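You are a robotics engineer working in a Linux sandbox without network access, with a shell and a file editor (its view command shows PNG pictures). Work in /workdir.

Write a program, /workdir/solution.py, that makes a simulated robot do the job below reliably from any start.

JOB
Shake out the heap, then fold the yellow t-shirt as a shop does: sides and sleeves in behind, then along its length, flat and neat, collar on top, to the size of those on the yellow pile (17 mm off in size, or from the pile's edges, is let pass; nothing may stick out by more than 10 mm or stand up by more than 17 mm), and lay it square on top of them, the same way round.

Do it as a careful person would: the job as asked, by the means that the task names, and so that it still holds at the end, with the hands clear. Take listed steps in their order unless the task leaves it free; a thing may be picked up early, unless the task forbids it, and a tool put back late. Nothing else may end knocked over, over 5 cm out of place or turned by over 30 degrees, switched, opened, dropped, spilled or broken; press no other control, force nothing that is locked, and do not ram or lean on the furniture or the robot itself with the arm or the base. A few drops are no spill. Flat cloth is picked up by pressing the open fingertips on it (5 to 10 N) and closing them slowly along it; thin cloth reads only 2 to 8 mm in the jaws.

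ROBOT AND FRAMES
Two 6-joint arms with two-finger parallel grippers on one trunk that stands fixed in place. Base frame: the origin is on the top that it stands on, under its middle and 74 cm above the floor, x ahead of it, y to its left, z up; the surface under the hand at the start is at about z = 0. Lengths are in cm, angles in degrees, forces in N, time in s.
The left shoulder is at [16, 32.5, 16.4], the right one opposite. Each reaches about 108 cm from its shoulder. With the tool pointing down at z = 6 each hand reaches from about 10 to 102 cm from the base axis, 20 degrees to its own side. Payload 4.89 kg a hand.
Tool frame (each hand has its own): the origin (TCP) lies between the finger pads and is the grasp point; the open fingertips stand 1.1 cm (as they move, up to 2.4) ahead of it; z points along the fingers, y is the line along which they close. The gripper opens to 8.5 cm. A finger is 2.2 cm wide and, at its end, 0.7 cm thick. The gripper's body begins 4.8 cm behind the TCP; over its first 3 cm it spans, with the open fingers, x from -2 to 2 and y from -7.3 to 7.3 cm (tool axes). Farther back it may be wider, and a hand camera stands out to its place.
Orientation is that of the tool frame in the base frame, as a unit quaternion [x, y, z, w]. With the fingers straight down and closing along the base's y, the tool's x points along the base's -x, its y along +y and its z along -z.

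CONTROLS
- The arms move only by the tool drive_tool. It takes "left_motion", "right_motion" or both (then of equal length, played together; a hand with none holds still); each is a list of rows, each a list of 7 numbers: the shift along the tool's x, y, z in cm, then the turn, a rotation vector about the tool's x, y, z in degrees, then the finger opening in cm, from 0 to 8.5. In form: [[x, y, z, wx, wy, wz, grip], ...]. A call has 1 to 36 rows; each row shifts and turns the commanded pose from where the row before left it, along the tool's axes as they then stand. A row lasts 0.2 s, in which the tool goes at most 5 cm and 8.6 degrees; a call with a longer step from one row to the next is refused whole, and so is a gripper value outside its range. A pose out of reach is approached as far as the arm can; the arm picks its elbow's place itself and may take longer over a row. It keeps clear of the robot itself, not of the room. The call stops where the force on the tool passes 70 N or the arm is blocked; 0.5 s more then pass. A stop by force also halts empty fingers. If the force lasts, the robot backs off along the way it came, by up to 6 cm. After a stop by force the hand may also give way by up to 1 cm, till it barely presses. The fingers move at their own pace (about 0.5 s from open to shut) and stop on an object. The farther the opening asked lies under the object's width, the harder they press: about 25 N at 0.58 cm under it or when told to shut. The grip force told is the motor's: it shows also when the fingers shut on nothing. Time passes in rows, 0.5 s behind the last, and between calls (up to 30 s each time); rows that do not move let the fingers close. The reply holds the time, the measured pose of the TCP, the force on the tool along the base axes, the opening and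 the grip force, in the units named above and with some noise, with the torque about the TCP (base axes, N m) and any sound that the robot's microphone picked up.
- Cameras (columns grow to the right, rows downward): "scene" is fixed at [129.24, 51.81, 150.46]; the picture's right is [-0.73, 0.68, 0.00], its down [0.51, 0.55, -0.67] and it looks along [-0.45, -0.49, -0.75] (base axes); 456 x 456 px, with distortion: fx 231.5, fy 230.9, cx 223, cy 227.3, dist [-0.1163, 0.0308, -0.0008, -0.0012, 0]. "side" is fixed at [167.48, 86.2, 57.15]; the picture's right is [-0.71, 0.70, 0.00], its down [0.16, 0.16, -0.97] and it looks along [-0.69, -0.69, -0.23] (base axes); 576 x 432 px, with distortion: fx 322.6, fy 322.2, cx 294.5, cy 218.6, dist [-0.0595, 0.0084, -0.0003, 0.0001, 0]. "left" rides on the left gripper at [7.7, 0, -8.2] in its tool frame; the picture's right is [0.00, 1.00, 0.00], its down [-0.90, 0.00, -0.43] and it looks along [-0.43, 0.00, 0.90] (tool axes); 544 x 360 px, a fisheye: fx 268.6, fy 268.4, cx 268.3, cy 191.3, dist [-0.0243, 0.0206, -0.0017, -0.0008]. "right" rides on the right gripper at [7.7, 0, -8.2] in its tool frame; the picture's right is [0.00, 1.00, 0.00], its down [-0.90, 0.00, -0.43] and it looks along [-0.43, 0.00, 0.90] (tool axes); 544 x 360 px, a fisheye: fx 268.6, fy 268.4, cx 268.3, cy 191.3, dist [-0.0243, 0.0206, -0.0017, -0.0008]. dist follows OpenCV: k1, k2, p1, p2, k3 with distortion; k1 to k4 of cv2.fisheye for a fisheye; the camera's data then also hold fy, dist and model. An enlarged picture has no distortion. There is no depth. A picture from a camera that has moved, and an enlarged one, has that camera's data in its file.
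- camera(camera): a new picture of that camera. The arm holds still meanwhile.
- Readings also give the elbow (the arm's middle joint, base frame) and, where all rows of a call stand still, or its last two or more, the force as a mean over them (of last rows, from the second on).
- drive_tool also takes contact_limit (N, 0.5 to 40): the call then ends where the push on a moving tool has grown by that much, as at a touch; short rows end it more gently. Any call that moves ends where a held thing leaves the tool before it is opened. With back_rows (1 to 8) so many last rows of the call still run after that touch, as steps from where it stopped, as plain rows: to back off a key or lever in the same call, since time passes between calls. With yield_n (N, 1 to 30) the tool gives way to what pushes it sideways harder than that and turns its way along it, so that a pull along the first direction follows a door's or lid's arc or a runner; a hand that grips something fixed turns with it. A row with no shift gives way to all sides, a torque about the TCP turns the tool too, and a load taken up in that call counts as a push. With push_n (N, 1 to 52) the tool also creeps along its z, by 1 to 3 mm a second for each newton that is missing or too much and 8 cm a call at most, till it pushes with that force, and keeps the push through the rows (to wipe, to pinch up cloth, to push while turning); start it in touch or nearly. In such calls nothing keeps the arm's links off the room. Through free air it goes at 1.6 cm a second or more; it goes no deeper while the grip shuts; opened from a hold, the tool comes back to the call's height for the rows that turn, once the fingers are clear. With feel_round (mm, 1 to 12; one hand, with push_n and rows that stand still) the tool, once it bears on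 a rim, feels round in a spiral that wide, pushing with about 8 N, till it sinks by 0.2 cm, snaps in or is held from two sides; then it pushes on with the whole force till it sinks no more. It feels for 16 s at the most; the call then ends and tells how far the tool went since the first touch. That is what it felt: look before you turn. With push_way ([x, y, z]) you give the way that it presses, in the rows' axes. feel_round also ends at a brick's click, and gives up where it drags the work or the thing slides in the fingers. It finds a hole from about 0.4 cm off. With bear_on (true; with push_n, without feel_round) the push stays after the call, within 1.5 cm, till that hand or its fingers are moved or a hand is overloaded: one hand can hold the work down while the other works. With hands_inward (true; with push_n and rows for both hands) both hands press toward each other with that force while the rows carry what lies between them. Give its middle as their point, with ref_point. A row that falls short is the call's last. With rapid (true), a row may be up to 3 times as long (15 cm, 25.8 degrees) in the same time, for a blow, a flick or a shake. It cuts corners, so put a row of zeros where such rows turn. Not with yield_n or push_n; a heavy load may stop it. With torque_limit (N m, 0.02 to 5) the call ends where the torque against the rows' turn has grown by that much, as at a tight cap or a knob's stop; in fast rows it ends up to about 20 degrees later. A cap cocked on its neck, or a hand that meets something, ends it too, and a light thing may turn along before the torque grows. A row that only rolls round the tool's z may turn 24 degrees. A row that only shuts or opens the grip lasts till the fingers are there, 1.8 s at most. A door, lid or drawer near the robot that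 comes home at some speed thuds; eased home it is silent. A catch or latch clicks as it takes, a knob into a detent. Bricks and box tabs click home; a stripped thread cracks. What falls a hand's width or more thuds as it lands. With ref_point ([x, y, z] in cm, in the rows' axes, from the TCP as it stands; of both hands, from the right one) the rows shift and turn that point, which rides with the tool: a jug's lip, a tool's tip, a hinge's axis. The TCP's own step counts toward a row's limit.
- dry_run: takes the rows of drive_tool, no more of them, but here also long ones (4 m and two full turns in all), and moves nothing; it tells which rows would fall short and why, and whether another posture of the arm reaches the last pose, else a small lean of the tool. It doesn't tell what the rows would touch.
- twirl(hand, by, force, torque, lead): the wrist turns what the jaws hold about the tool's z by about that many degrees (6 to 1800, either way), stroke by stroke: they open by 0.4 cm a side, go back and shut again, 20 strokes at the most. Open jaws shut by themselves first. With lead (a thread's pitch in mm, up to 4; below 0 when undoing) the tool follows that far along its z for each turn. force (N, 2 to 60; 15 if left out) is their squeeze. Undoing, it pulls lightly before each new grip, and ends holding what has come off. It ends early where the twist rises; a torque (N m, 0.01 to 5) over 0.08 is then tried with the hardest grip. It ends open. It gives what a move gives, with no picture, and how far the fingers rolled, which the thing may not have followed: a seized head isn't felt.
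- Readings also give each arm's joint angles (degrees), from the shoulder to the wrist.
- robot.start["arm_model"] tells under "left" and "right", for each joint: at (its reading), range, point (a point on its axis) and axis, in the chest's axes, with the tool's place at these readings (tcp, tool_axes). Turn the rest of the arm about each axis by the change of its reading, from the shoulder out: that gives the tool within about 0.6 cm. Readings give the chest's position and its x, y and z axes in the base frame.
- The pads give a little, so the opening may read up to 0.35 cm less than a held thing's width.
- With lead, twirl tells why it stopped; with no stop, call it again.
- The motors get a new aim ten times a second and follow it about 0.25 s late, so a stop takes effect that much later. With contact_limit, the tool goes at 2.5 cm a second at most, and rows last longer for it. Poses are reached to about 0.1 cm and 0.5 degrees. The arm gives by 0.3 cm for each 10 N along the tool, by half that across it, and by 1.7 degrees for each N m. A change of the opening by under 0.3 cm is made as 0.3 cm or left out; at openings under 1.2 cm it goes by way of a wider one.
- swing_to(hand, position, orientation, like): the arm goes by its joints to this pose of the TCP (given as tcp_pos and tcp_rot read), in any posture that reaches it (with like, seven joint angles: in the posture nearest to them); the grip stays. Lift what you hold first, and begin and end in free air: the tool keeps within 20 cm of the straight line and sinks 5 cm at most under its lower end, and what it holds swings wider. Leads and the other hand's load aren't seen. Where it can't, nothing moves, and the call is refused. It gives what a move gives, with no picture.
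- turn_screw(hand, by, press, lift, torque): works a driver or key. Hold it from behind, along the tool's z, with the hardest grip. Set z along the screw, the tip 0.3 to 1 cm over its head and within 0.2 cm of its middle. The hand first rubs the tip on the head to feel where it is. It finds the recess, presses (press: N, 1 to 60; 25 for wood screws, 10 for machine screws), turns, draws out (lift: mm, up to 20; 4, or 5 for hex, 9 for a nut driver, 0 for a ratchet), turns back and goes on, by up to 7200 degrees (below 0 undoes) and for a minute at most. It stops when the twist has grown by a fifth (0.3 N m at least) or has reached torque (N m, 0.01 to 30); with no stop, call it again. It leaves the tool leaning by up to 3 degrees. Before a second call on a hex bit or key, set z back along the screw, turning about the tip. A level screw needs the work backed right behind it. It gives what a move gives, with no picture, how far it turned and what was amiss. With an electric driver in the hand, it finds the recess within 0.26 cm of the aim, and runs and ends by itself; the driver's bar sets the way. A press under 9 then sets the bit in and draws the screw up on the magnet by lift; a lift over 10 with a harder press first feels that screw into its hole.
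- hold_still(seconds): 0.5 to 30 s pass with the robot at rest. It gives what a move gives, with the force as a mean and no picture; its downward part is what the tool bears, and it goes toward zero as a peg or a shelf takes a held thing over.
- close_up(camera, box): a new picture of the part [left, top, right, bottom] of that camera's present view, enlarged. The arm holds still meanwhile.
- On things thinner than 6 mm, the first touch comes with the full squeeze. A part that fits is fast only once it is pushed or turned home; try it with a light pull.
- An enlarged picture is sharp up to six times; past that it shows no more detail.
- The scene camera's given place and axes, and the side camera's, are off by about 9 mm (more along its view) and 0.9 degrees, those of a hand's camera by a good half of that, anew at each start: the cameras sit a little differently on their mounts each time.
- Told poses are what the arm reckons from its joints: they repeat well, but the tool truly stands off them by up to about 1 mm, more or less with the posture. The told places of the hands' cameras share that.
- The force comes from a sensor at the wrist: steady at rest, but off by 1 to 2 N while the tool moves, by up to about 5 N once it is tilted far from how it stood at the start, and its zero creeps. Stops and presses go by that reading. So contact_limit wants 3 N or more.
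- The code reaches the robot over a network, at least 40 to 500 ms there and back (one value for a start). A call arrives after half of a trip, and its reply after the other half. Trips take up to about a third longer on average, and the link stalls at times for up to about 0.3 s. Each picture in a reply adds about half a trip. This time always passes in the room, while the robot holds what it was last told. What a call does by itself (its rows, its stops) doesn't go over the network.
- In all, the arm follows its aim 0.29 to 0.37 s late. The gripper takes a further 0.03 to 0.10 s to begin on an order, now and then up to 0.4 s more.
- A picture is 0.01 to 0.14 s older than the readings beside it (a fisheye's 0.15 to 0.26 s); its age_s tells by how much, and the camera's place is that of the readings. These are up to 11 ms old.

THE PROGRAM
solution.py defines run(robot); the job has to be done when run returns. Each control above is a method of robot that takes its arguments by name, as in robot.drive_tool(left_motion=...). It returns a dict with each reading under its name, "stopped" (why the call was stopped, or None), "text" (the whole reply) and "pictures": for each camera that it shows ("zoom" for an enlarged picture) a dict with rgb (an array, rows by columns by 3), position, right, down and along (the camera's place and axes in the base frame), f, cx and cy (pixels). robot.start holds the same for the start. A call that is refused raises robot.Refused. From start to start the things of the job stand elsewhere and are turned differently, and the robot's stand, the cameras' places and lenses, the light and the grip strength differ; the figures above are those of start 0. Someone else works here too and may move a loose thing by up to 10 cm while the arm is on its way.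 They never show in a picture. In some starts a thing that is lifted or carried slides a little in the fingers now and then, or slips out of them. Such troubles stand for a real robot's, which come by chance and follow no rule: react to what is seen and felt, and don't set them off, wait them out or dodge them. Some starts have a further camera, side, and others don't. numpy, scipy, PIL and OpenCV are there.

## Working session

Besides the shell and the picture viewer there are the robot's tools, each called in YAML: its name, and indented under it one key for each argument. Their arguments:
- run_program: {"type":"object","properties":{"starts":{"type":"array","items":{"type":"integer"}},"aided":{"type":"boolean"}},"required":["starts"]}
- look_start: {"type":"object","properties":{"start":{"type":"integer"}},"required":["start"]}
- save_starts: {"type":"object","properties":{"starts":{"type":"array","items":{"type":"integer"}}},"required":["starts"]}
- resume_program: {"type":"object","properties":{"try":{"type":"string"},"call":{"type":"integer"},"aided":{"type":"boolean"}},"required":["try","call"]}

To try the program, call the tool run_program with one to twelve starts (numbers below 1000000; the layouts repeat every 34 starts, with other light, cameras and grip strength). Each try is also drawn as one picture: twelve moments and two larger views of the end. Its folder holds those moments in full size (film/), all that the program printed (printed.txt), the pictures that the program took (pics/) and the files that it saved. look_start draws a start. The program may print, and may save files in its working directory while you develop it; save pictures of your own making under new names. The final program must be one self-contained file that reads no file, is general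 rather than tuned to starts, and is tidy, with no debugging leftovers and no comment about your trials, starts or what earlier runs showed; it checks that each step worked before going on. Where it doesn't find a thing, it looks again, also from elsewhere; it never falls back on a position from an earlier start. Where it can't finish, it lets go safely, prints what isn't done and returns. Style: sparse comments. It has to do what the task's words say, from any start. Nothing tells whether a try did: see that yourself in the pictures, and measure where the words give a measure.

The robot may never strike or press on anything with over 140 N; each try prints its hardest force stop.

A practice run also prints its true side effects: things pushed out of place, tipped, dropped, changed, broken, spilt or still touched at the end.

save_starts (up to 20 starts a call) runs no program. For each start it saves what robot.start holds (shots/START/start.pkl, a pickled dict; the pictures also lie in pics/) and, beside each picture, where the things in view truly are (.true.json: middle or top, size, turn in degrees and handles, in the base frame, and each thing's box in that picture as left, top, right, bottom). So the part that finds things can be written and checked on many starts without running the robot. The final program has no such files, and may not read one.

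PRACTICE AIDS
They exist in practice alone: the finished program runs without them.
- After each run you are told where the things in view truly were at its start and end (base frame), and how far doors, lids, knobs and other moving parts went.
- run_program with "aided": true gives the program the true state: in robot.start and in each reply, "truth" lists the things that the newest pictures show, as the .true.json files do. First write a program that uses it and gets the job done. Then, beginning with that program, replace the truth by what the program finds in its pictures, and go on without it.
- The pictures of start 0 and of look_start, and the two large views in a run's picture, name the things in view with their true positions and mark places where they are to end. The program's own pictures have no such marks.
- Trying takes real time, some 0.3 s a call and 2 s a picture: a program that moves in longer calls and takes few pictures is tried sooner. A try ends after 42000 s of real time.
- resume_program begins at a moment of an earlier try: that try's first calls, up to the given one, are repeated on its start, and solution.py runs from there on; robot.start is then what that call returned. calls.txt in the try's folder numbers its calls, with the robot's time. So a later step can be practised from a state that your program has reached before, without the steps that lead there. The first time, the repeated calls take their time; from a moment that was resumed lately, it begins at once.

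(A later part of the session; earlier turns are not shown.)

```bash
cd /workdir; for s in 3 21 6; do echo "=== $s"; grep -v "^    \|^press\|^moved\|^calib" runs/013_start$s/log.txt | cut -c1-230; cat runs/013_start$s/printed.txt | head -20; done
```

```text
=== 3
start 3 ['H', 0]
table 166.95035135288055 [[6.0, -60.0], [91.0, 25.0], [34.0, 81.0], [-51.0, -4.0]]
yellow [([34.7, 44.4], np.float64(417.25)), ([11.1, 18.4], np.float64(315.25))] others [([-28.0, -0.0], np.float64(459.5))]
as_pile 4.530639727599919 0.16343665961176157 0.9222908121445789 (18.416040420532227, 22.13254165649414) [([37.7, 41.7], np.float64(30.6)), ([28.5, 53.0], np.float64(17.8))] 0.0
pile [34.55 43.99] [303.76  22.53  18.84   5.13   2.79]
layout {1: inf, -1: np.float64(4.241704901670367)} {1: [([28.0, 20.0], 90, np.float64(23.4)), ([25.0, -18.0], -90, np.float64(28.1))], -1: [([30.0, -13.0], -120, np.float64(16.4)), ([17.0, 10.0], 180, np.float64(18.1)), ([22.0, -1
shape [11.5 17.7] area 288 cut 0.0 red []
hem [-25.1  12.6] 361.3 miss 1.37 top 27.6 reach 15.9 -7.8 armpits [0. 0.] face 1 0.0
plan tips 16.8 (180, 90) lay [32. 22.] 90 1 pinch [[[9.5, 7.2, 2.4, 255.4, 1.3, 4.8, 0.0], [15.9, 27.8, 2.3, 345.4, 38.7, -10.1, 0.0]]]
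pinched t=87.3 real=583 l:[9.54, 7.15, 2.79] F[-0.7, -0.2, 3.5] w0.36 r:[16.01, 27.87, 2.63] F[-1.0, -1.3, 6.3] w0.24 
stretched t=98.7 real=948 l:[11.13, -24.63, 47.34] F[-0.3, 0.3, 0.5] w0.31 r:[53.85, -24.39, 46.77] F[0.0, 0.4, -1.1] w0.24 
gap 42.7
shaken t=102.4 real=1023 l:[10.67, -24.49, 47.29] F[-0.8, -0.1, 0.0] w0.31 r:[52.32, -24.45, 46.74] F[0.2, 1.1, -1.7] w0.24 
released t=112.0 real=1307 l:[10.39, 25.15, 7.74] F[2.1, -1.6, -1.2] w1.49 r:[53.82, 26.29, 8.25] F[0.5, -0.4, -0.5] w1.25 
shape [32.8  7.3] area 950 cut 0.0 red [([33.6, 16.8], np.float64(26.5))]
hem [32.9 35.9] 269.4 miss 0.24 top 9.7 reach 21.7 -21.9 armpits [17.8 19.1] face -1 2.8237561644861944
plan hem 21.7 (0, 0) lay [ 30. -13.] -120 -1 pinch [[[46.7, -7.0, 2.4, -180.8, 10.0, -0.1, 0.0], [18.3, -6.6, 2.4, -0.8, 5.0, -0.1, 0.0]]]
pinched t=136.0 real=1460 l:[46.77, -7.08, 2.79] F[-0.3, 2.4, 9.8] w0.19 r:[18.35, -6.57, 2.66] F[1.6, 0.4, 5.5] w0.24 
stretched t=145.8 real=1681 l:[39.38, 36.02, 47.22] F[1.8, -1.4, 0.5] w0.19 r:[66.8, 18.43, 46.67] F[-3.0, 0.5, -0.2] w0.24 stopped in row 2 (left hand): the force on the tool changed by as much as was asked; the commanded pose no
gap 30.8
released t=155.4 real=1921 l:[14.63, -9.04, 8.11] F[0.0, -0.1, 0.1] w1.25 r:[41.54, -24.84, 8.1] F[0.1, -0.7, -0.4] w1.44 
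shape [39.2  3. ] area 1330 cut 0.0 red []
hem [50.4 23. ] 238.0 miss 0.28 top 0.2 reach 23.1 -18.2 armpits [18.7 14.4] face 1 0.0
side 1 frame [51.4 22.3] 236.6 edge [ 5.8 10.  14.5 19.  21.9 22.2 21.4 20.4 19.6 15.6 15.6 15.6 15.7 15.5
 15.4 15.4 15.3 15.1 14.9 14.7] [np.True_, np.True_]
fold [[11.3, 20.9], [42.4, 13.4]] 0.6 [[[62.6, 1.4, 2.4, -123.4, 5.5, 8.3, 0.0], [39.2, -20.5, 2.4, 56.6, -5.5, -8.3, 0.0]]] [[42.5, 14.6, 3.6, -123.4, -19.5, 24.9, 0.0], [31.8, -15.5, 3.7, 56.6, -26.4, 5.4, 0.0]]
pinched t=200.6 real=2543 l:[62.6, 1.37, 2.77] F[-0.8, -0.4, 5.1] w0.29 r:[39.23, -20.45, 2.72] F[1.2, -0.6, 2.9] w0.29 
released t=208.0 real=2853 l:[39.11, 16.84, 8.78] F[-1.8, 0.7, 1.7] w1.37 r:[28.24, -13.24, 8.74] F[0.5, 0.3, -1.6] w1.25 
shape [35.9  4.5] area 1052 cut 0.0 red []
refit [np.float32(0.12), np.float32(1.62)]
side 1 frame [51.1 22. ] 236.9 edge [6.1 8.9 9.2 9.3 9.2 9.1 9.1 9.  9.1 9.2 9.3 9.3 9.3 9.3 9.4 9.4 9.4 9.3
 9.3 9.3] [np.False_, np.False_]
side -1 frame [50.8 22.1] 237.3 edge [ 8.6 10.7 12.4 18.9 19.  18.5 18.2 17.5 14.8 14.3 14.6 14.9 15.1 15.2
 15.2 15.3 15.4 15.4 15.5 15.7] [np.True_, np.True_]
fold [[9.5, -17.9], [42.4, -14.6]] 1.9 [[[30.6, 23.8, 2.4, -122.7, 2.7, 4.2, 0.0], [15.6, -5.7, 2.4, 57.3, -5.4, -8.4, 0.0]]] [[45.8, 14.2, 3.6, -122.7, 30.6, -7.8, 0.0], [25.2, -11.8, 3.6, 57.3, 19.8, -24.6, 0.0]]
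pinched t=228.8 real=3419 l:[30.64, 23.67, 2.73] F[-0.8, -0.8, 6.5] w0.24 r:[15.74, -5.61, 2.7] F[1.6, -1.0, 5.4] w0.36 
released t=235.3 real=3689 l:[49.44, 11.95, 8.51] F[0.4, -0.9, -1.0] w1.39 r:[28.77, -14.1, 8.55] F[0.1, -1.5, 0.3] w1.44 
shape [38.8  3.4] area 789 cut 0.0 red []
refit [np.float32(0.26), np.float32(1.02)]
side -1 frame [50.1 22.7] 238.8 edge [ 7.2  9.3 10.5  9.7  9.1  8.4  8.7  8.5  8.5  8.7  8.6  8.8  8.9  9.
  9.   9.1  9.1  9.1  9.2  9.1] [np.False_, np.False_]
strip [50.9 22.2] 237.4 [19.3 20.8 20.4 19.7 18.4 18.6 18.3 18.1 18.3 18.1 18.3 18.3 18.2 18.1
 18.1 18.1 18.  18.  17.7 17.3]
hem fold 1.4 [[[21.4, -10.1, 2.4, -32.4, -8.4, 5.4, 0.0], [34.0, -18.0, 2.4, 147.6, 8.4, -5.4, 0.0]]] [[42.9, 23.3, 4.4, -32.4, 9.2, 23.8, 0.0], [55.1, 15.3, 4.5, 147.6, 19.2, 11.5, 0.0]]
pinched t=257.1 real=3843 l:[21.57, -10.13, 2.9] F[0.7, 2.1, 11.2] w0.6 r:[34.11, -17.91, 2.81] F[0.1, 0.0, 9.0] w0.29 
released t=265.7 real=4029 l:[45.34, 27.01, 9.25] F[-2.6, -0.1, 1.0] w1.44 r:[56.93, 18.61, 9.52] F[0.1, -0.2, -1.0] w1.27 
shape [43.9 11.9] area 416 cut 0.0 red []
box [49.3 21.7] [241.4  22.3  19.7]
as_pile 4.3643371276557446 0.07905106246471405 0.9169975405624728 (18.42264747619629, 22.280729293823242) [([38.0, 41.7], np.float64(32.8)), ([26.7, 40.0], np.float64(19.6)), ([28.3, 53.1], np.float64(11.4))] 0.0
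pile [34.69 43.97] [302.79  22.79  18.51   4.96   2.87]
TROUBLE the pile is out of reach with the shirt
Stopped: the pile is out of reach with the shirt. Not done: folding it onto the pile.
=== 21
start 21 ['H', 1]
table 209.5285877674818 [[-6.0, -70.0], [74.0, -70.0], [74.0, 48.0], [-6.0, 48.0]]
yellow [([42.6, -47.4], np.float64(411.25)), ([44.2, -11.2], np.float64(285.25))] others [([61.0, 35.0], np.float64(445.75))]
as_pile 4.410444583743811 0.08519373764283955 0.9209539324530902 (22.216205596923828, 18.471071243286133) [([39.6, -49.3], np.float64(29.5)), ([53.1, -43.0], np.float64(10.0))] 0.0
pile [ 42.61 -46.8 ] [200.32  22.68  18.75   5.01   2.81]
layout {1: np.float64(18.43208301816559), -1: inf} {1: [([60.0, -5.0], -30, np.float64(4.9)), ([58.0, -13.0], -30, np.float64(5.3)), ([58.0, -5.0], 0, np.float64(6.6)), ([53.0, 18.0], 60, np.float64(9.4)), ([53.0, -23.0], -60, np.
shape [ 44.2 -11.2] area 290 cut 0.0 red []
hem [65.9 19.8] 228.6 miss 1.45 top 29.3 reach 16.2 -7.4 armpits [0. 0.] face 1 0.0
plan tips 4.6 (180, 0) lay [ 46. -21.] -75 1 pinch [[[39.4, -1.4, 2.4, 120.6, -5.1, 8.6, 0.0], [50.4, -20.0, 2.4, 120.6, 5.1, -8.6, 0.0]]]
pinched t=78.8 real=544 l:[39.39, -1.48, 2.81] F[-1.7, -0.2, 9.3] w0.49 r:[50.48, -19.94, 2.71] F[-0.3, 0.5, 7.4] w0.32 
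stretched t=90.1 real=990 l:[55.63, 29.97, 47.17] F[-2.6, -1.1, 0.2] w0.43 r:[11.57, 17.29, 47.19] F[2.5, 1.8, -1.1] w0.29 
gap 45.3
shaken t=93.5 real=1080 l:[54.79, 29.8, 47.17] F[-1.0, -0.8, 0.1] w0.43 r:[11.76, 17.25, 47.24] F[0.8, 0.9, -1.2] w0.29 
released t=103.0 real=1393 l:[68.53, -17.22, 9.4] F[0.2, 0.0, -0.5] w2.99 r:[24.74, -29.04, 9.23] F[0.6, 0.0, 0.3] w2.99 
shape [ 41.2 -10.6] area 905 cut 0.0 red [([45.1, -20.7], np.float64(8.6))]
hem [ 49.5 -39.2] 106.5 miss 0.2 top 15.8 reach 23.3 -24.7 armpits [24.6 23. ] face 1 -3.1377128227343487
plan tips 6.3 (0, 0) lay [46. -9.] -60 1 pinch [[[64.7, -15.7, 2.4, -166.0, 9.7, 2.4, 0.0], [23.7, -25.9, 2.4, 14.0, 9.7, 2.4, 0.0]]]
pinched t=138.5 real=1594 l:[64.74, -15.72, 2.65] F[-1.1, 0.9, 5.4] w0.61 r:[23.98, -25.74, 2.9] F[0.0, 0.6, 7.5] w0.64 
stretched t=146.5 real=1931 l:[43.93, 43.06, 46.82] F[-4.2, -1.4, -2.5] w0.35 r:[1.81, 19.79, 47.01] F[2.4, 2.0, -0.5] w0.43 stopped in row 2 (right hand): the force on the tool changed by as much as was asked; the commanded pose 
gap 45.2
shaken t=149.9 real=2066 l:[43.25, 42.65, 47.04] F[-2.6, 0.1, -2.4] w0.35 r:[2.23, 20.0, 47.29] F[1.1, 1.0, -1.0] w0.43 
released t=158.5 real=2711 l:[66.98, 0.15, 9.45] F[-0.4, -0.2, -0.8] w3.04 r:[27.23, -22.81, 9.35] F[-0.4, 0.4, -0.5] w2.99 
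shape [40.3  0.2] area 975 cut 0.0 red [([48.1, -9.7], np.float64(9.3))]
hem [ 54.9 -24.7] 120.5 miss 0.24 top 14.5 reach 23.8 -25.4 armpits [21.7 21.7] face 1 -3.9080552514657287
plan hem 7.4 (0, 0) lay [60. -5.] -30 1 pinch [[[21.7, 4.4, 2.4, 31.9, 0.0, 0.0, 0.0], [45.5, 19.2, 2.4, 211.9, -4.2, -2.6, 0.0]]]
pinched t=178.2 real=2877 l:[21.8, 4.3, 2.62] F[1.9, -0.1, 8.4] w0.49 r:[45.58, 19.19, 2.68] F[-1.0, -1.5, 6.1] w0.23 
stretched t=186.9 real=3348 l:[27.87, 32.37, 47.33] F[-1.8, -2.5, -1.2] w0.23 r:[11.1, 3.71, 47.19] F[1.2, 3.5, -0.5] w0.23 stopped in row 2 (left hand): the force on the tool changed by as much as was asked; the commanded pose no
gap 31.6
released t=195.6 real=3619 l:[70.44, 7.5, 9.4] F[0.1, 0.2, -0.7] w2.99 r:[54.22, -20.63, 9.32] F[-0.8, 0.7, -0.7] w3.04 
TROUBLE dev budget
Stopped: dev budget. Not done: shaking the shirt out, folding its sides in, folding it onto the pile.
=== 6
start 6 ['F', 0]
table 188.28168570040594 [[6.0, -60.0], [90.0, 24.0], [34.0, 81.0], [-51.0, -4.0]]
yellow [([34.9, 43.4], np.float64(415.0)), ([11.3, 18.3], np.float64(298.75))] others [([-29.0, -1.0], np.float64(461.25))]
as_pile 6.946788311004639 1.8425472304224968 0.9267301416587523 (16.623716354370117, 20.4599609375) [([37.9, 41.5], np.float64(32.0)), ([30.1, 52.6], np.float64(13.5))] 0.0
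as_pile 8.575781609863043 1.8473197482526302 0.7286952888204253 (14.7078218460083, 14.424978256225586) [] 0.0
table 210.45344179656473 [[6.0, -60.0], [90.0, 24.0], [34.0, 81.0], [-51.0, -4.0]]
yellow [([34.9, 43.4], np.float64(420.25)), ([11.4, 18.2], np.float64(299.75))] others [([-29.0, -1.0], np.float64(470.5))]
as_pile 5.271831215359271 0.14152585715055466 0.9184322445227269 (18.007352828979492, 21.711719512939453) [([37.6, 41.0], np.float64(28.9)), ([28.9, 52.6], np.float64(17.3))] 0.0
pile [34.44 43.52] [302.04  22.21  18.3    5.87   2.75]
layout {1: np.float64(45.7570915373167), -1: np.float64(22.519566267523977)} {1: [([30.0, 23.0], 90, np.float64(24.2)), ([25.0, 18.0], 90, np.float64(28.7)), ([49.0, -12.0], -45, np.float64(41.3))], -1: [([30.0, -13.0], -120, np.f
shape [11.2 17.9] area 283 cut 0.0 red []
hem [47.2  8.7] 172.3 miss 1.43 top 29.1 reach 7.9 -16.0 armpits [0. 0.] face 1 0.0
plan tips 12.8 (240, 270) lay [51. -8.] -45 1 pinch [[[14.9, 27.7, 2.5, 135.3, 17.8, -17.6, 0.0], [9.8, 7.2, 2.4, 345.3, 29.0, -7.6, 0.0]]]
pinched t=115.5 real=710 l:[14.95, 27.58, 2.84] F[-0.4, 2.7, 9.1] w0.23 r:[10.02, 7.28, 3.05] F[4.0, -0.5, 5.9] w0.0 
shape [11.5 17.4] area 281 cut 0.0 red []
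hem [-24.4  26.3] -6.0 miss 1.34 top 28.3 reach 6.2 -16.4 armpits [0. 0.] face 1 0.0
plan tips 8.6 (150, 30) lay [51. -8.] -45 1 pinch [[[6.7, 24.8, 2.5, 82.7, -3.2, -24.8, 0.0], [14.2, 7.9, 2.5, 142.7, 15.9, -12.1, 0.0]]]
pinched t=149.9 real=1162 l:[6.8, 24.74, 3.13] F[2.7, 1.9, 10.3] w0.75 r:[14.28, 7.96, 2.77] F[1.8, 0.7, 8.0] w0.52 
stretched t=157.4 real=1541 l:[29.53, 36.18, 47.28] F[-0.9, -0.5, 0.6] w0.31 r:[6.67, 14.54, 47.31] F[1.9, 2.2, -0.7] w0.47 stopped in row 2 (right hand): the force on the tool changed by as much as was asked; the commanded pose n
gap 30.5
shaken t=160.8 real=1663 l:[28.77, 35.53, 47.29] F[-0.2, 0.3, 0.3] w0.31 r:[7.14, 15.01, 47.43] F[2.5, 1.6, -0.7] w0.47 
released t=169.7 real=1992 l:[65.26, 0.42, 7.99] F[-0.4, -0.5, 0.1] w1.43 r:[43.18, -22.06, 8.27] F[0.1, 0.3, 0.4] w1.4 
shape [42.4  0.3] area 894 cut 0.0 red []
hem [ 64.5 -20.1] 139.8 miss 0.2 top 14.8 reach 16.1 -23.5 armpits [ 0.  25.4] face 1 0.0
plan tips 2.3 (180, 0) lay [58. -3.] -45 1 pinch [[[63.5, 9.8, 2.5, 18.5, 14.2, 4.8, 0.0], [23.4, -3.7, 2.4, 18.5, -9.5, -3.2, 0.0]]]
pinched t=188.0 real=2198 l:[63.62, 9.67, 2.78] F[0.8, -0.4, 7.9] w0.44 r:[23.39, -3.63, 2.66] F[-1.4, -3.0, 14.5] w0.36 
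stretched t=195.2 real=2652 l:[43.86, 49.04, 47.27] F[-1.5, -1.7, -0.5] w0.39 r:[6.18, 11.39, 47.41] F[0.5, 1.7, 0.0] w0.36 
gap 50.3
shaken t=198.1 real=2809 l:[43.45, 48.76, 47.31] F[-0.8, -1.0, -0.5] w0.39 r:[6.51, 11.96, 47.47] F[0.8, 1.5, -0.2] w0.36 
released t=207.2 real=3244 l:[79.46, 11.98, 8.23] F[0.0, 0.3, -0.1] w1.43 r:[43.13, -24.41, 8.21] F[-0.1, 0.4, -0.5] w1.48 
TROUBLE dev budget
Stopped: dev budget. Not done: shaking the shirt out, folding its sides in, folding it onto the pile.
```

```bash
cd /workdir; cat tools/seq.py; cat tools/fin.py; cat tools/masks.py; ls runs/013_start3
```

```text
"""seq.py RUN starts... : top views of each look"""
exec(open('/workdir/tools/lib.py').read())
run=sys.argv[1]; tags=os.environ.get('TAGS','shirt,final').split(','); px=int(os.environ.get('PX',250)); rows=[]
for s in sys.argv[2:]:
    F=[f for f in sorted(glob.glob(f'runs/{run}_start{s}/k*.pkl')) if f.split('_')[-1][:-4] in tags]; tiles=[]; last=None
    for f in F:
        d=ld(f); n=int(os.path.basename(f)[1:4]); tag=f.split('_')[-1][:-4]
        if last==(n-1,tag) and not os.environ.get('ALL'): last=None; continue
        last=(n,tag); v=mkview(d,d['errors']); z=7 if tag=='final' else 5 if tag=='pile' else .5; half=18 if z>1 else 31
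        r=v.rays(np.array(v.rgb.shape[1::-1])/2); c=v.place+r*(z-v.place[2])/r[2]
        im,seen=v.flat(Grid(c,half,2*half/px),z); im[~seen]//=2
        tiles.append(label(im,f'{s} k{n}'))
    rows.append(tiles[int(os.environ.get('SKIP',0)):])
n=min(max(map(len,rows)),int(os.environ.get('COLS',8))); T=[]
for r in rows: T+=r+[np.zeros((px,px,3),'u1')]*(-len(r)%n)
grid(T,n)
"""fin.py RUN starts: final views with the true pile outline, relief and side snaps"""
import sys; ARGS=sys.argv[1:]; sys.argv=sys.argv[:1]
exec(open('/workdir/tools/masks.py').read())
run=ARGS[0]; T=[]; PX=330
for s in ARGS[1:]:
    P=pile_of(s); row=[]
    for k,V,d in looks(run,s,['final']):
        g=Grid((11.45,0),16.5,33/PX); uv=g.points()[...,:2]
        class GG(Grid):
            def points(self,z=0.0): return np.dstack([P.xy(uv),z+0*uv[...,0]])
        gg=GG((11.45,0),16.5,33/PX); H=relief(V,gg,np.arange(0,12,.2))
        im=cv2.remap(V[0].rgb,V[0].pixels(gg.points(6.5)).astype('f4'),None,1)
        hm=cv2.applyColorMap(np.clip((H-4.5)*255/6,0,255).astype('u1'),cv2.COLORMAP_JET)[...,::-1].copy()
        for I in (im,hm): cv2.polylines(I,[g.cells(P.uv(P.corners())).round().astype('i4')],True,(0,0,255) if I is im else (255,255,255))
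        ins=(abs(uv[...,0]-11.45)<9.5)&(abs(uv[...,1])<7.5)
        print(s,k,'relief p10/50/90/99',np.percentile(H[ins],[10,50,90,99]).round(1))
        row+=[label(im,f'{s} k{k}'),hm]
    for f in sorted(glob.glob(f'runs/{run}_start{s}/k*side-*.pkl')):
        im=ld(f)['pic']['rgb']; row.append(label(cv2.resize(im,(PX,int(PX*im.shape[0]/im.shape[1])))[:PX],f.split('side-')[1][:-4]))
    T+=row+[np.zeros((PX,PX,3),'u1')]*(-len(row)%5)
grid(T,5)
exec(open('/workdir/tools/scn.py').read())
def table(run,s):
    for l in open(f'runs/{run}_start{s}/log.txt'):
        if l.startswith('table'): return MAP.depth(MAP.fill(np.array(eval(l[l.index('[['):]))))
def looks(run,s,tags):
    F=[f for f in sorted(glob.glob(f'runs/{run}_start{s}/k*.pkl')) if f.split('_')[-1][:-4] in tags]
    for a,b in zip(F[::2],F[1::2]):
        D=[ld(a),ld(b)]; yield int(os.path.basename(a)[1:4]),[mkview(d,d['errors']) for d in D],D[0]
def middle(v,z):
    r=v.rays(np.array(v.rgb.shape[1::-1])/2); return (v.place+r*(z-v.place[2])/r[2])[:2]
def pile_of(s):
    P=truth(int(s)%34)['pile']; return Box(np.array(P['centre'][:2]),P['yaw']+270,22.9,18.9,5)
def shapes(run,s):
    tb=table(run,s); pile=pile_of(s)
    for k,V,d in looks(run,s,['shirt']):
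        for v in V: v.cover(np.array([at(q,h) for q in pile.corners(1.2) for h in (0,5)]))
        yield k,V,Shape(V,middle(V[0],.5),.5,tb,tb<0)
if __name__=='__main__' and len(sys.argv)>2:
    T=[]
    for s in sys.argv[2:]:
        for k,V,S in shapes(sys.argv[1],s):
            g,im=draw(S,V[0],.5,30,220); T.append(label(im,f'{s} {k} {[a for c,a in S.reds]}'))
    grid(T,9)
calls.txt
film
film.png
k001_survey.pkl
k002_survey.pkl
k003_survey.pkl
k004_survey.pkl
k005_survey.pkl
k006_survey.pkl
k007_survey.pkl
k008_survey.pkl
k009_pile.pkl
k010_pile.pkl
k011_shirt.pkl
k012_shirt.pkl
k013_shirt.pkl
k014_shirt.pkl
k015_shirt.pkl
k016_shirt.pkl
k017_shirt.pkl
k018_shirt.pkl
k019_shirt.pkl
k020_shirt.pkl
k021_side-hemfold.pkl
k022_shirt.pkl
k023_shirt.pkl
k024_pile.pkl
k025_pile.pkl
log.txt
pics
printed.txt
solution.py
```

```bash
cd /workdir; PX=240 COLS=8 python tools/seq.py 013 3 21 6 14 29 7; ls view/g.png
```

```text
view/g.png
```

View /workdir/view/g.png

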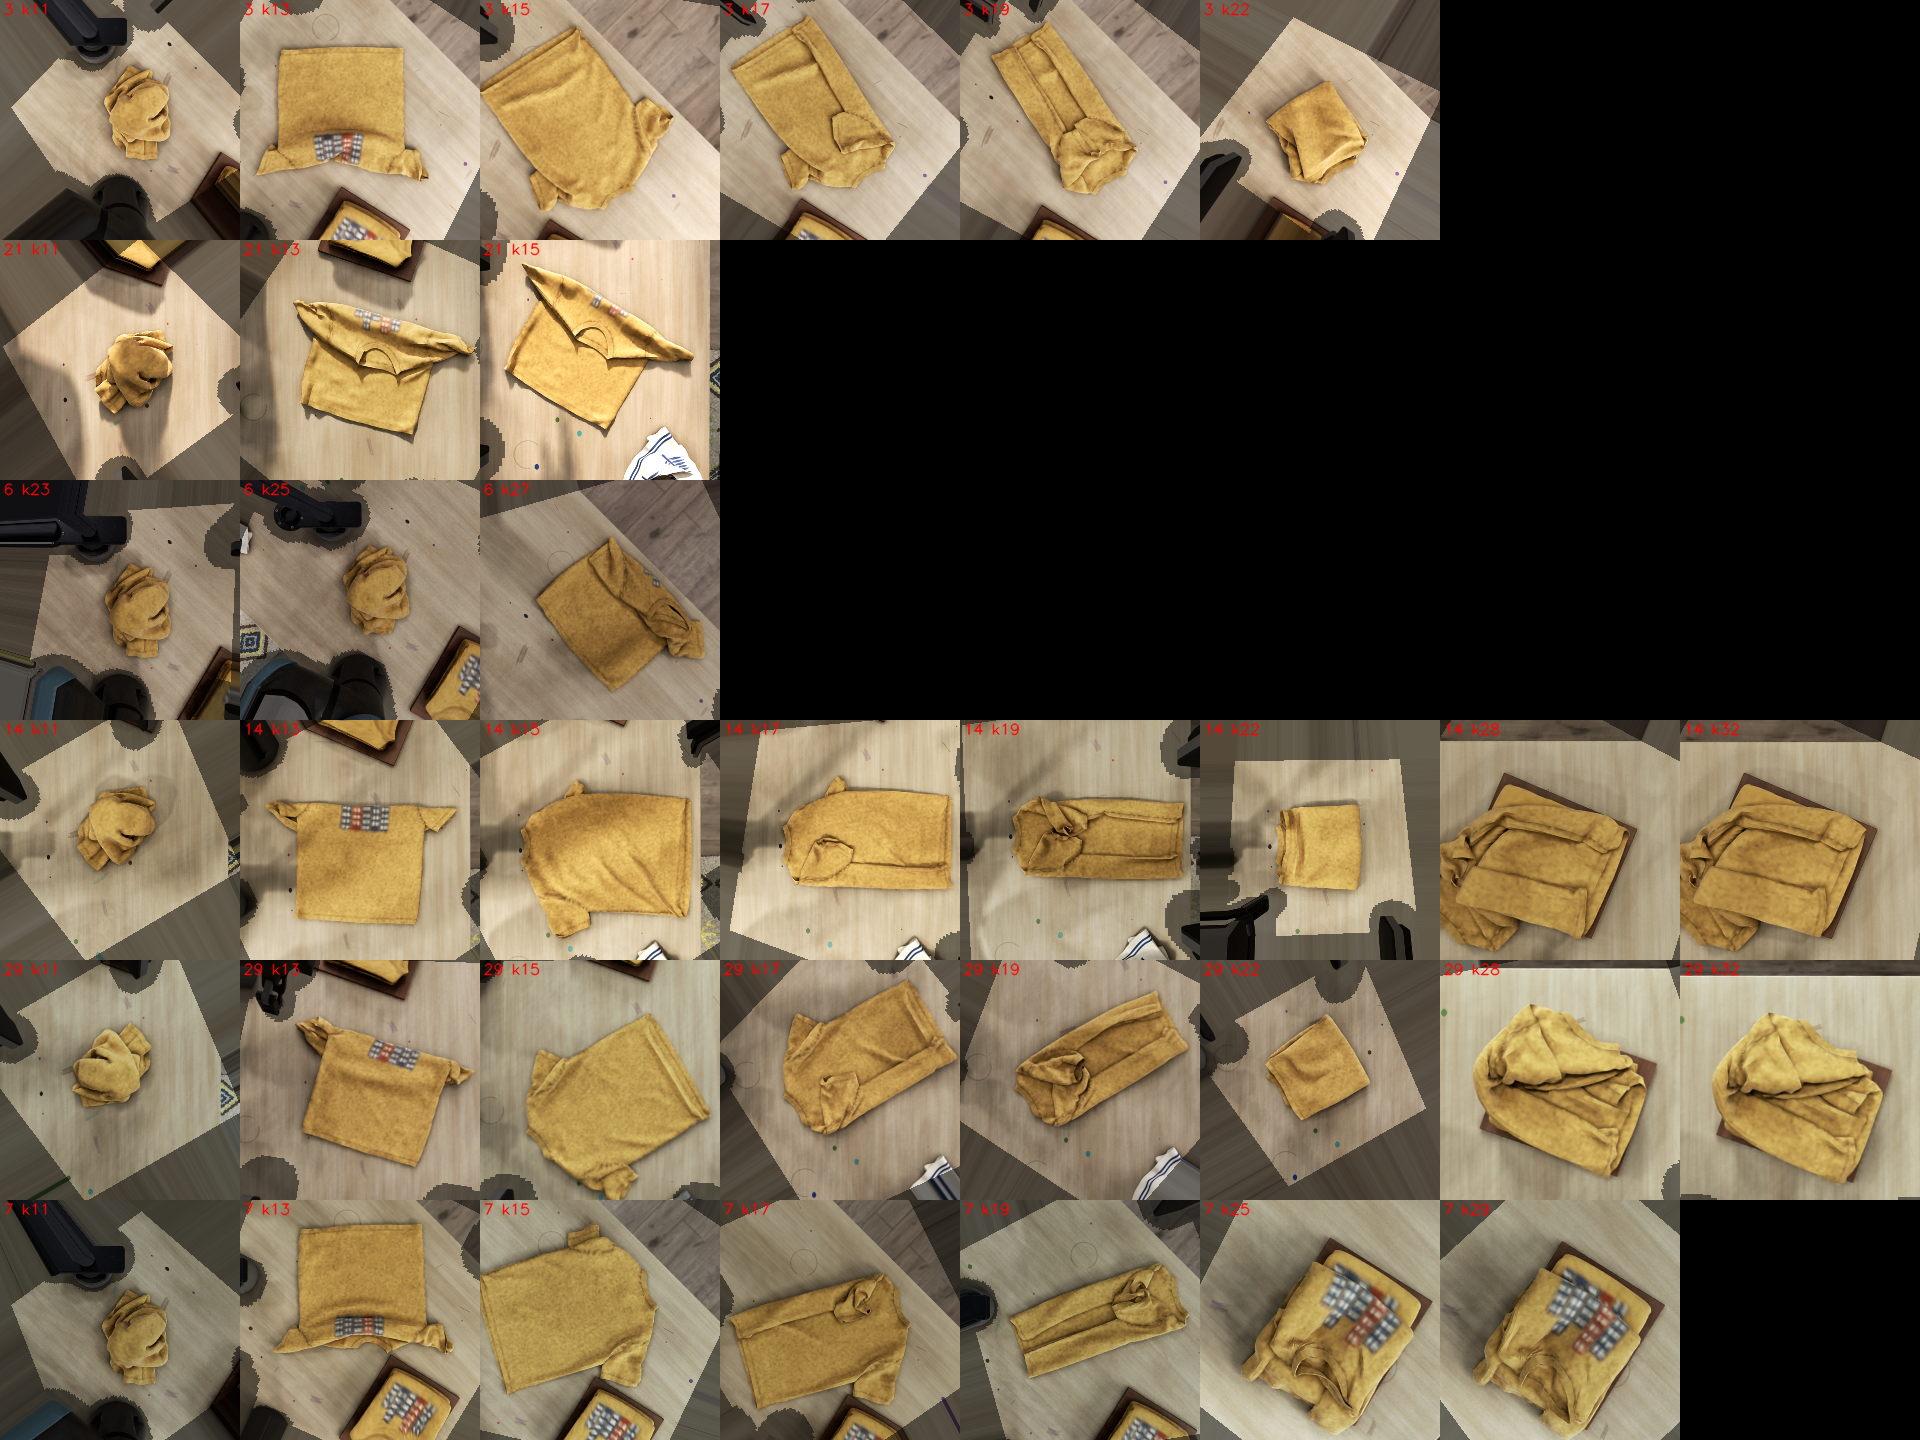

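```bash
cd /workdir; PX=270 COLS=7 python tools/seq.py 013 2 9 11 16 17 19; for s in 2 9 11 16 17 19 14 29 7 3; do echo "== $s"; grep "^hem \[\|^plan\|^gap\|^pinched" runs/013_start$s/log.txt | head -9 | cut -c1-150 | sed 's/F\[[^]]*\]//g'; done
```

```text
== 2
hem [58.5 18. ] 223.9 miss 1.38 top 28.1 reach 15.8 -8.2 armpits [0. 0.] face 1 0.0
plan tips 10.7 (180, 0) lay [ 35. -24.] -90 1 pinch [[[39.9, -20.3, 2.5, -58.7, 10.4, -17.1, 0.0], [28.4, -1.3, 2.5, -58.7, -13.0, 21.4, 0.0]]]
pinched t=89.7 real=607 l:[39.98, -20.35, 2.85]  w0.29 r:[28.4, -1.35, 2.76]  w0.25 
gap 45.3
hem [ 34.4 -40.5] 89.1 miss 0.28 top 13.0 reach 23.6 -24.0 armpits [19.7 22. ] face 1 -1.937575773878334
plan hem 14.7 (0, 0) lay [ 55. -15.] -15 1 pinch [[[20.8, 1.9, 2.4, -0.4, 5.0, -0.0, 0.0], [49.2, 1.7, 2.4, 179.6, 10.0, -0.1, 0.0]]]
pinched t=132.1 real=1413 l:[20.84, 1.74, 2.64]  w0.65 r:[49.19, 1.68, 2.72]  w0.36 
gap 31.1
hem [15.3 -6.9] 347.5 miss 0.24 top 0.5 reach 21.5 -22.2 armpits [18.3 16.8] face 1 0.0
== 9
hem [ 23.6 -42. ] 48.7 miss 1.46 top 29.4 reach 16.4 -7.3 armpits [0. 0.] face 1 0.0
plan tips 3.4 (0, 0) lay [46. 19.] 60 1 pinch [[[38.8, -2.0, 2.4, -58.2, -5.3, 8.5, 0.0], [50.2, -20.4, 2.4, 121.8, 5.3, -8.5, 0.0]]]
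pinched t=83.9 real=562 l:[38.83, -2.14, 2.71]  w0.28 r:[50.29, -20.39, 2.75]  w0.48 
gap 45.9
hem [48.1 38.7] 247.5 miss 0.17 top 14.7 reach 24.2 -19.7 armpits [23.2 21.2] face -1 2.5140124973394853
plan hem 9.0 (0, 0) lay [58. -3.] -30 1 pinch [[[18.9, 5.0, 2.4, -22.9, 0.0, 0.0, 0.0], [44.9, -6.0, 2.4, 157.1, 9.2, -3.9, 0.0]]]
pinched t=129.9 real=1539 l:[18.96, 4.95, 2.63]  w0.25 r:[44.95, -5.92, 2.75]  w0.25 
gap 29.8
hem [21.5 15.8] 333.8 miss 0.1 top 0.4 reach 23.0 -23.6 armpits [19.2 18.1] face 1 0.0
== 11
hem [65.4 10.8] 221.6 miss 1.38 top 28.3 reach 7.3 -16.7 armpits [0. 0.] face 1 0.0
plan tips 10.7 (180, 0) lay [ 35. -24.] -90 1 pinch [[[39.9, -20.1, 2.5, -58.7, 10.4, -17.1, 0.0], [28.4, -1.1, 2.5, -58.7, -13.0, 21.4, 0.0]]]
pinched t=93.9 real=584 l:[40.05, -20.18, 2.87]  w0.49 r:[28.38, -1.15, 2.66]  w0.29 
gap 45.4
hem [ 34.7 -39.5] 88.2 miss 0.22 top 12.9 reach 23.6 -23.8 armpits [20.8 20.6] face 1 0.0
plan hem 7.6 (0, 0) lay [58. -2.] 0 1 pinch [[[21.8, 3.3, 2.4, -1.6, 0.0, 0.0, 0.0], [50.2, 2.5, 2.4, 178.4, 10.0, -0.3, 0.0]]]
pinched t=143.9 real=1435 l:[21.82, 3.13, 2.61]  w0.43 r:[50.3, 2.46, 2.67]  w0.23 
gap 31.2
hem [16.  -1.7] 358.0 miss 0.21 top 1.0 reach 18.7 -21.1 armpits [16.8 18.9] face 1 0.0
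== 16
hem [59.5 17.2] 221.4 miss 1.4 top 28.1 reach 16.0 -8.0 armpits [0. 0.] face 1 0.0
plan tips 10.7 (180, 30) lay [ 35. -24.] -90 1 pinch [[[39.6, -20.1, 2.5, -59.1, 10.3, -17.2, 0.0], [28.2, -1.3, 2.5, -29.1, -21.8, 12.2, 0.0]]]
pinched t=79.8 real=531 l:[39.82, -20.21, 2.94]  w0.28 r:[28.19, -1.31, 2.77]  w0.32 
gap 45.2
hem [ 33.7 -40.9] 89.0 miss 0.24 top 13.2 reach 23.5 -24.0 armpits [20.7 21.5] face 1 -2.735752952174918
plan hem 8.9 (0, 0) lay [58. -2.] 0 1 pinch [[[20.6, 1.3, 2.4, 0.4, 5.0, 0.0, 0.0], [48.6, 1.5, 2.4, 180.4, 10.0, 0.1, 0.0]]]
pinched t=127.2 real=1435 l:[20.66, 1.11, 2.67]  w0.41 r:[48.74, 1.49, 2.76]  w0.32 
gap 31.4
hem [16.5 -0.4] 355.7 miss 0.22 top 1.2 reach 19.4 -20.8 armpits [18.  18.9] face 1 0.0
== 17
hem [ 21.5 -40.7] 45.2 miss 1.37 top 28.1 reach 15.8 -7.9 armpits [0. 0.] face 1 0.0
plan tips 4.8 (0, 30) lay [ 46. -21.] -75 1 pinch [[[39.7, -1.9, 2.4, -59.1, -5.1, 8.6, 0.0], [50.7, -20.3, 2.4, 150.9, 8.7, -4.9, 0.0]]]
pinched t=69.5 real=316 l:[39.84, -2.03, 2.81]  w0.28 r:[50.82, -20.27, 2.69]  w0.31 
gap 45.5
hem [ 48.6 -36.2] 102.7 miss 0.2 top 14.0 reach 22.9 -24.5 armpits [20.7 20.4] face 1 0.0
plan hem 1.9 (0, 0) lay [ 58. -10.] -30 1 pinch [[[25.3, 2.1, 2.4, 12.6, -9.8, -2.2, 0.0], [53.1, 8.3, 2.4, 192.6, 9.8, 2.2, 0.0]]]
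pinched t=111.6 real=1175 l:[25.43, 1.96, 2.76]  w0.4 r:[53.2, 8.31, 2.72]  w0.37 
gap 30.9
hem [22.2 12.4] 327.0 miss 0.21 top 1.1 reach 19.6 -20.3 armpits [17.7 18.7] face 1 0.0
== 19
hem [ 25.9 -44.7] 54.3 miss 1.38 top 28.4 reach 15.8 -7.0 armpits [0. 0.] face 1 0.0
plan tips 4.8 (180, 0) lay [ 46. -21.] -75 1 pinch [[[39.3, -2.0, 2.4, 120.9, -5.1, 8.6, 0.0], [50.3, -20.4, 2.4, 120.9, 5.1, -8.6, 0.0]]]
pinched t=80.7 real=577 l:[39.31, -2.08, 2.84]  w0.36 r:[50.39, -20.38, 2.65]  w0.4 
gap 43.0
hem [ 47.7 -34.6] 101.5 miss 0.22 top 11.5 reach 23.2 -22.8 armpits [18.9 20.9] face 1 0.0
plan hem 5.7 (0, 0) lay [62. -3.] -15 1 pinch [[[25.9, 3.9, 2.4, 12.4, -9.8, -2.2, 0.0], [53.1, 9.9, 2.4, 192.4, 4.9, 1.1, 0.0]]]
pinched t=125.7 real=1418 l:[26.06, 3.76, 2.75]  w0.52 r:[53.15, 9.87, 2.68]  w0.29 
gap 29.9
hem [21.6  9.2] -14.5 miss 0.19 top 1.2 reach 19.0 -21.6 armpits [18.3 19.1] face 1 0.0
== 14
hem [57.6 18. ] 225.0 miss 1.46 top 29.4 reach 16.4 -7.4 armpits [0. 0.] face 1 0.0
plan tips 10.0 (180, 0) lay [ 35. -24.] -90 1 pinch [[[40.5, -20.5, 2.5, -58.7, 10.4, -17.1, 0.0], [29.0, -1.6, 2.5, -58.7, -13.0, 21.4, 0.0]]]
pinched t=81.2 real=563 l:[40.59, -20.55, 2.72]  w0.29 r:[28.98, -1.6, 2.89]  w0.55 
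gap 45.4
hem [ 35.9 -39.1] 93.1 miss 0.2 top 13.4 reach 24.3 -24.1 armpits [21.  19.4] face -1 3.4337276719768974
plan hem 11.5 (180, 0) lay [58. -2.] 0 1 pinch [[[47.8, 4.3, 2.4, 2.8, 10.0, 0.5, 0.0], [19.4, 2.9, 2.4, 2.8, 5.0, 0.2, 0.0]]]
pinched t=118.3 real=1308 l:[47.94, 4.22, 2.72]  w0.25 r:[19.51, 3.0, 2.67]  w0.4 
gap 31.9
hem [16.3 -2.3] 0.8 miss 0.26 top 0.4 reach 21.4 -19.0 armpits [18.2 16.5] face 1 0.0
== 29
hem [68.1 18.4] 225.1 miss 1.37 top 28.0 reach 15.9 -8.0 armpits [0. 0.] face 1 0.0
plan tips 4.6 (180, 0) lay [ 46. -21.] -75 1 pinch [[[38.7, -1.7, 2.4, 120.9, -5.1, 8.6, 0.0], [49.7, -20.1, 2.4, 120.9, 5.1, -8.6, 0.0]]]
pinched t=77.1 real=526 l:[38.76, -1.66, 2.67]  w0.28 r:[49.88, -20.03, 2.85]  w0.37 
gap 44.5
hem [ 52.8 -37. ] 107.4 miss 0.13 top 14.5 reach 24.7 -22.0 armpits [23.2 20.5] face -1 3.0598640006278237
plan hem 6.1 (0, 0) lay [ 58. -13.] -30 1 pinch [[[53.5, 7.9, 2.4, -162.7, 9.5, 3.0, 0.0], [26.5, -0.5, 2.4, 17.3, -9.5, -3.0, 0.0]]]
pinched t=119.7 real=1354 l:[53.65, 7.86, 2.73]  w0.47 r:[26.62, -0.48, 2.77]  w0.4 
gap 30.8
hem [21.9  9.8] 329.0 miss 0.19 top 0.9 reach 23.0 -21.3 armpits [19.3 17.5] face 1 0.0
== 7
hem [-25.8  10. ] 5.9 miss 1.4 top 28.4 reach 15.7 -7.6 armpits [0. 0.] face 1 0.0
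plan tips 19.4 (180, 90) lay [32. 20.] 90 1 pinch [[[9.3, 7.4, 2.4, 255.4, 1.3, 4.8, 0.0], [15.6, 27.9, 2.3, 345.4, 38.7, -10.1, 0.0]]]
pinched t=89.9 real=711 l:[9.21, 7.26, 2.62]  w0.32 r:[15.79, 27.95, 2.7]  w0.19 
gap 42.7
hem [33.5 31.2] 267.9 miss 0.26 top 10.3 reach 22.7 -23.1 armpits [18.  18.5] face -1 3.276379998615395
plan hem 17.9 (0, 0) lay [15.  8.] 165 -1 pinch [[[46.1, -11.9, 2.4, -182.0, 10.0, -0.4, 0.0], [17.7, -10.9, 2.4, -2.0, -5.0, 0.2, 0.0]]]
pinched t=135.3 real=1500 l:[46.1, -11.92, 2.74]  w0.26 r:[17.85, -10.75, 2.65]  w0.26 
gap 30.5
hem [54.2 -3. ] 162.9 miss 0.05 top 0.5 reach 19.5 -23.6 armpits [17.4 19.7] face 1 0.0
== 3
hem [-25.1  12.6] 361.3 miss 1.37 top 27.6 reach 15.9 -7.8 armpits [0. 0.] face 1 0.0
plan tips 16.8 (180, 90) lay [32. 22.] 90 1 pinch [[[9.5, 7.2, 2.4, 255.4, 1.3, 4.8, 0.0], [15.9, 27.8, 2.3, 345.4, 38.7, -10.1, 0.0]]]
pinched t=87.3 real=583 l:[9.54, 7.15, 2.79]  w0.36 r:[16.01, 27.87, 2.63]  w0.24 
gap 42.7
hem [32.9 35.9] 269.4 miss 0.24 top 9.7 reach 21.7 -21.9 armpits [17.8 19.1] face -1 2.8237561644861944
plan hem 21.7 (0, 0) lay [ 30. -13.] -120 -1 pinch [[[46.7, -7.0, 2.4, -180.8, 10.0, -0.1, 0.0], [18.3, -6.6, 2.4, -0.8, 5.0, -0.1, 0.0]]]
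pinched t=136.0 real=1460 l:[46.77, -7.08, 2.79]  w0.19 r:[18.35, -6.57, 2.66]  w0.24 
gap 30.8
hem [50.4 23. ] 238.0 miss 0.28 top 0.2 reach 23.1 -18.2 armpits [18.7 14.4] face 1 0.0
```

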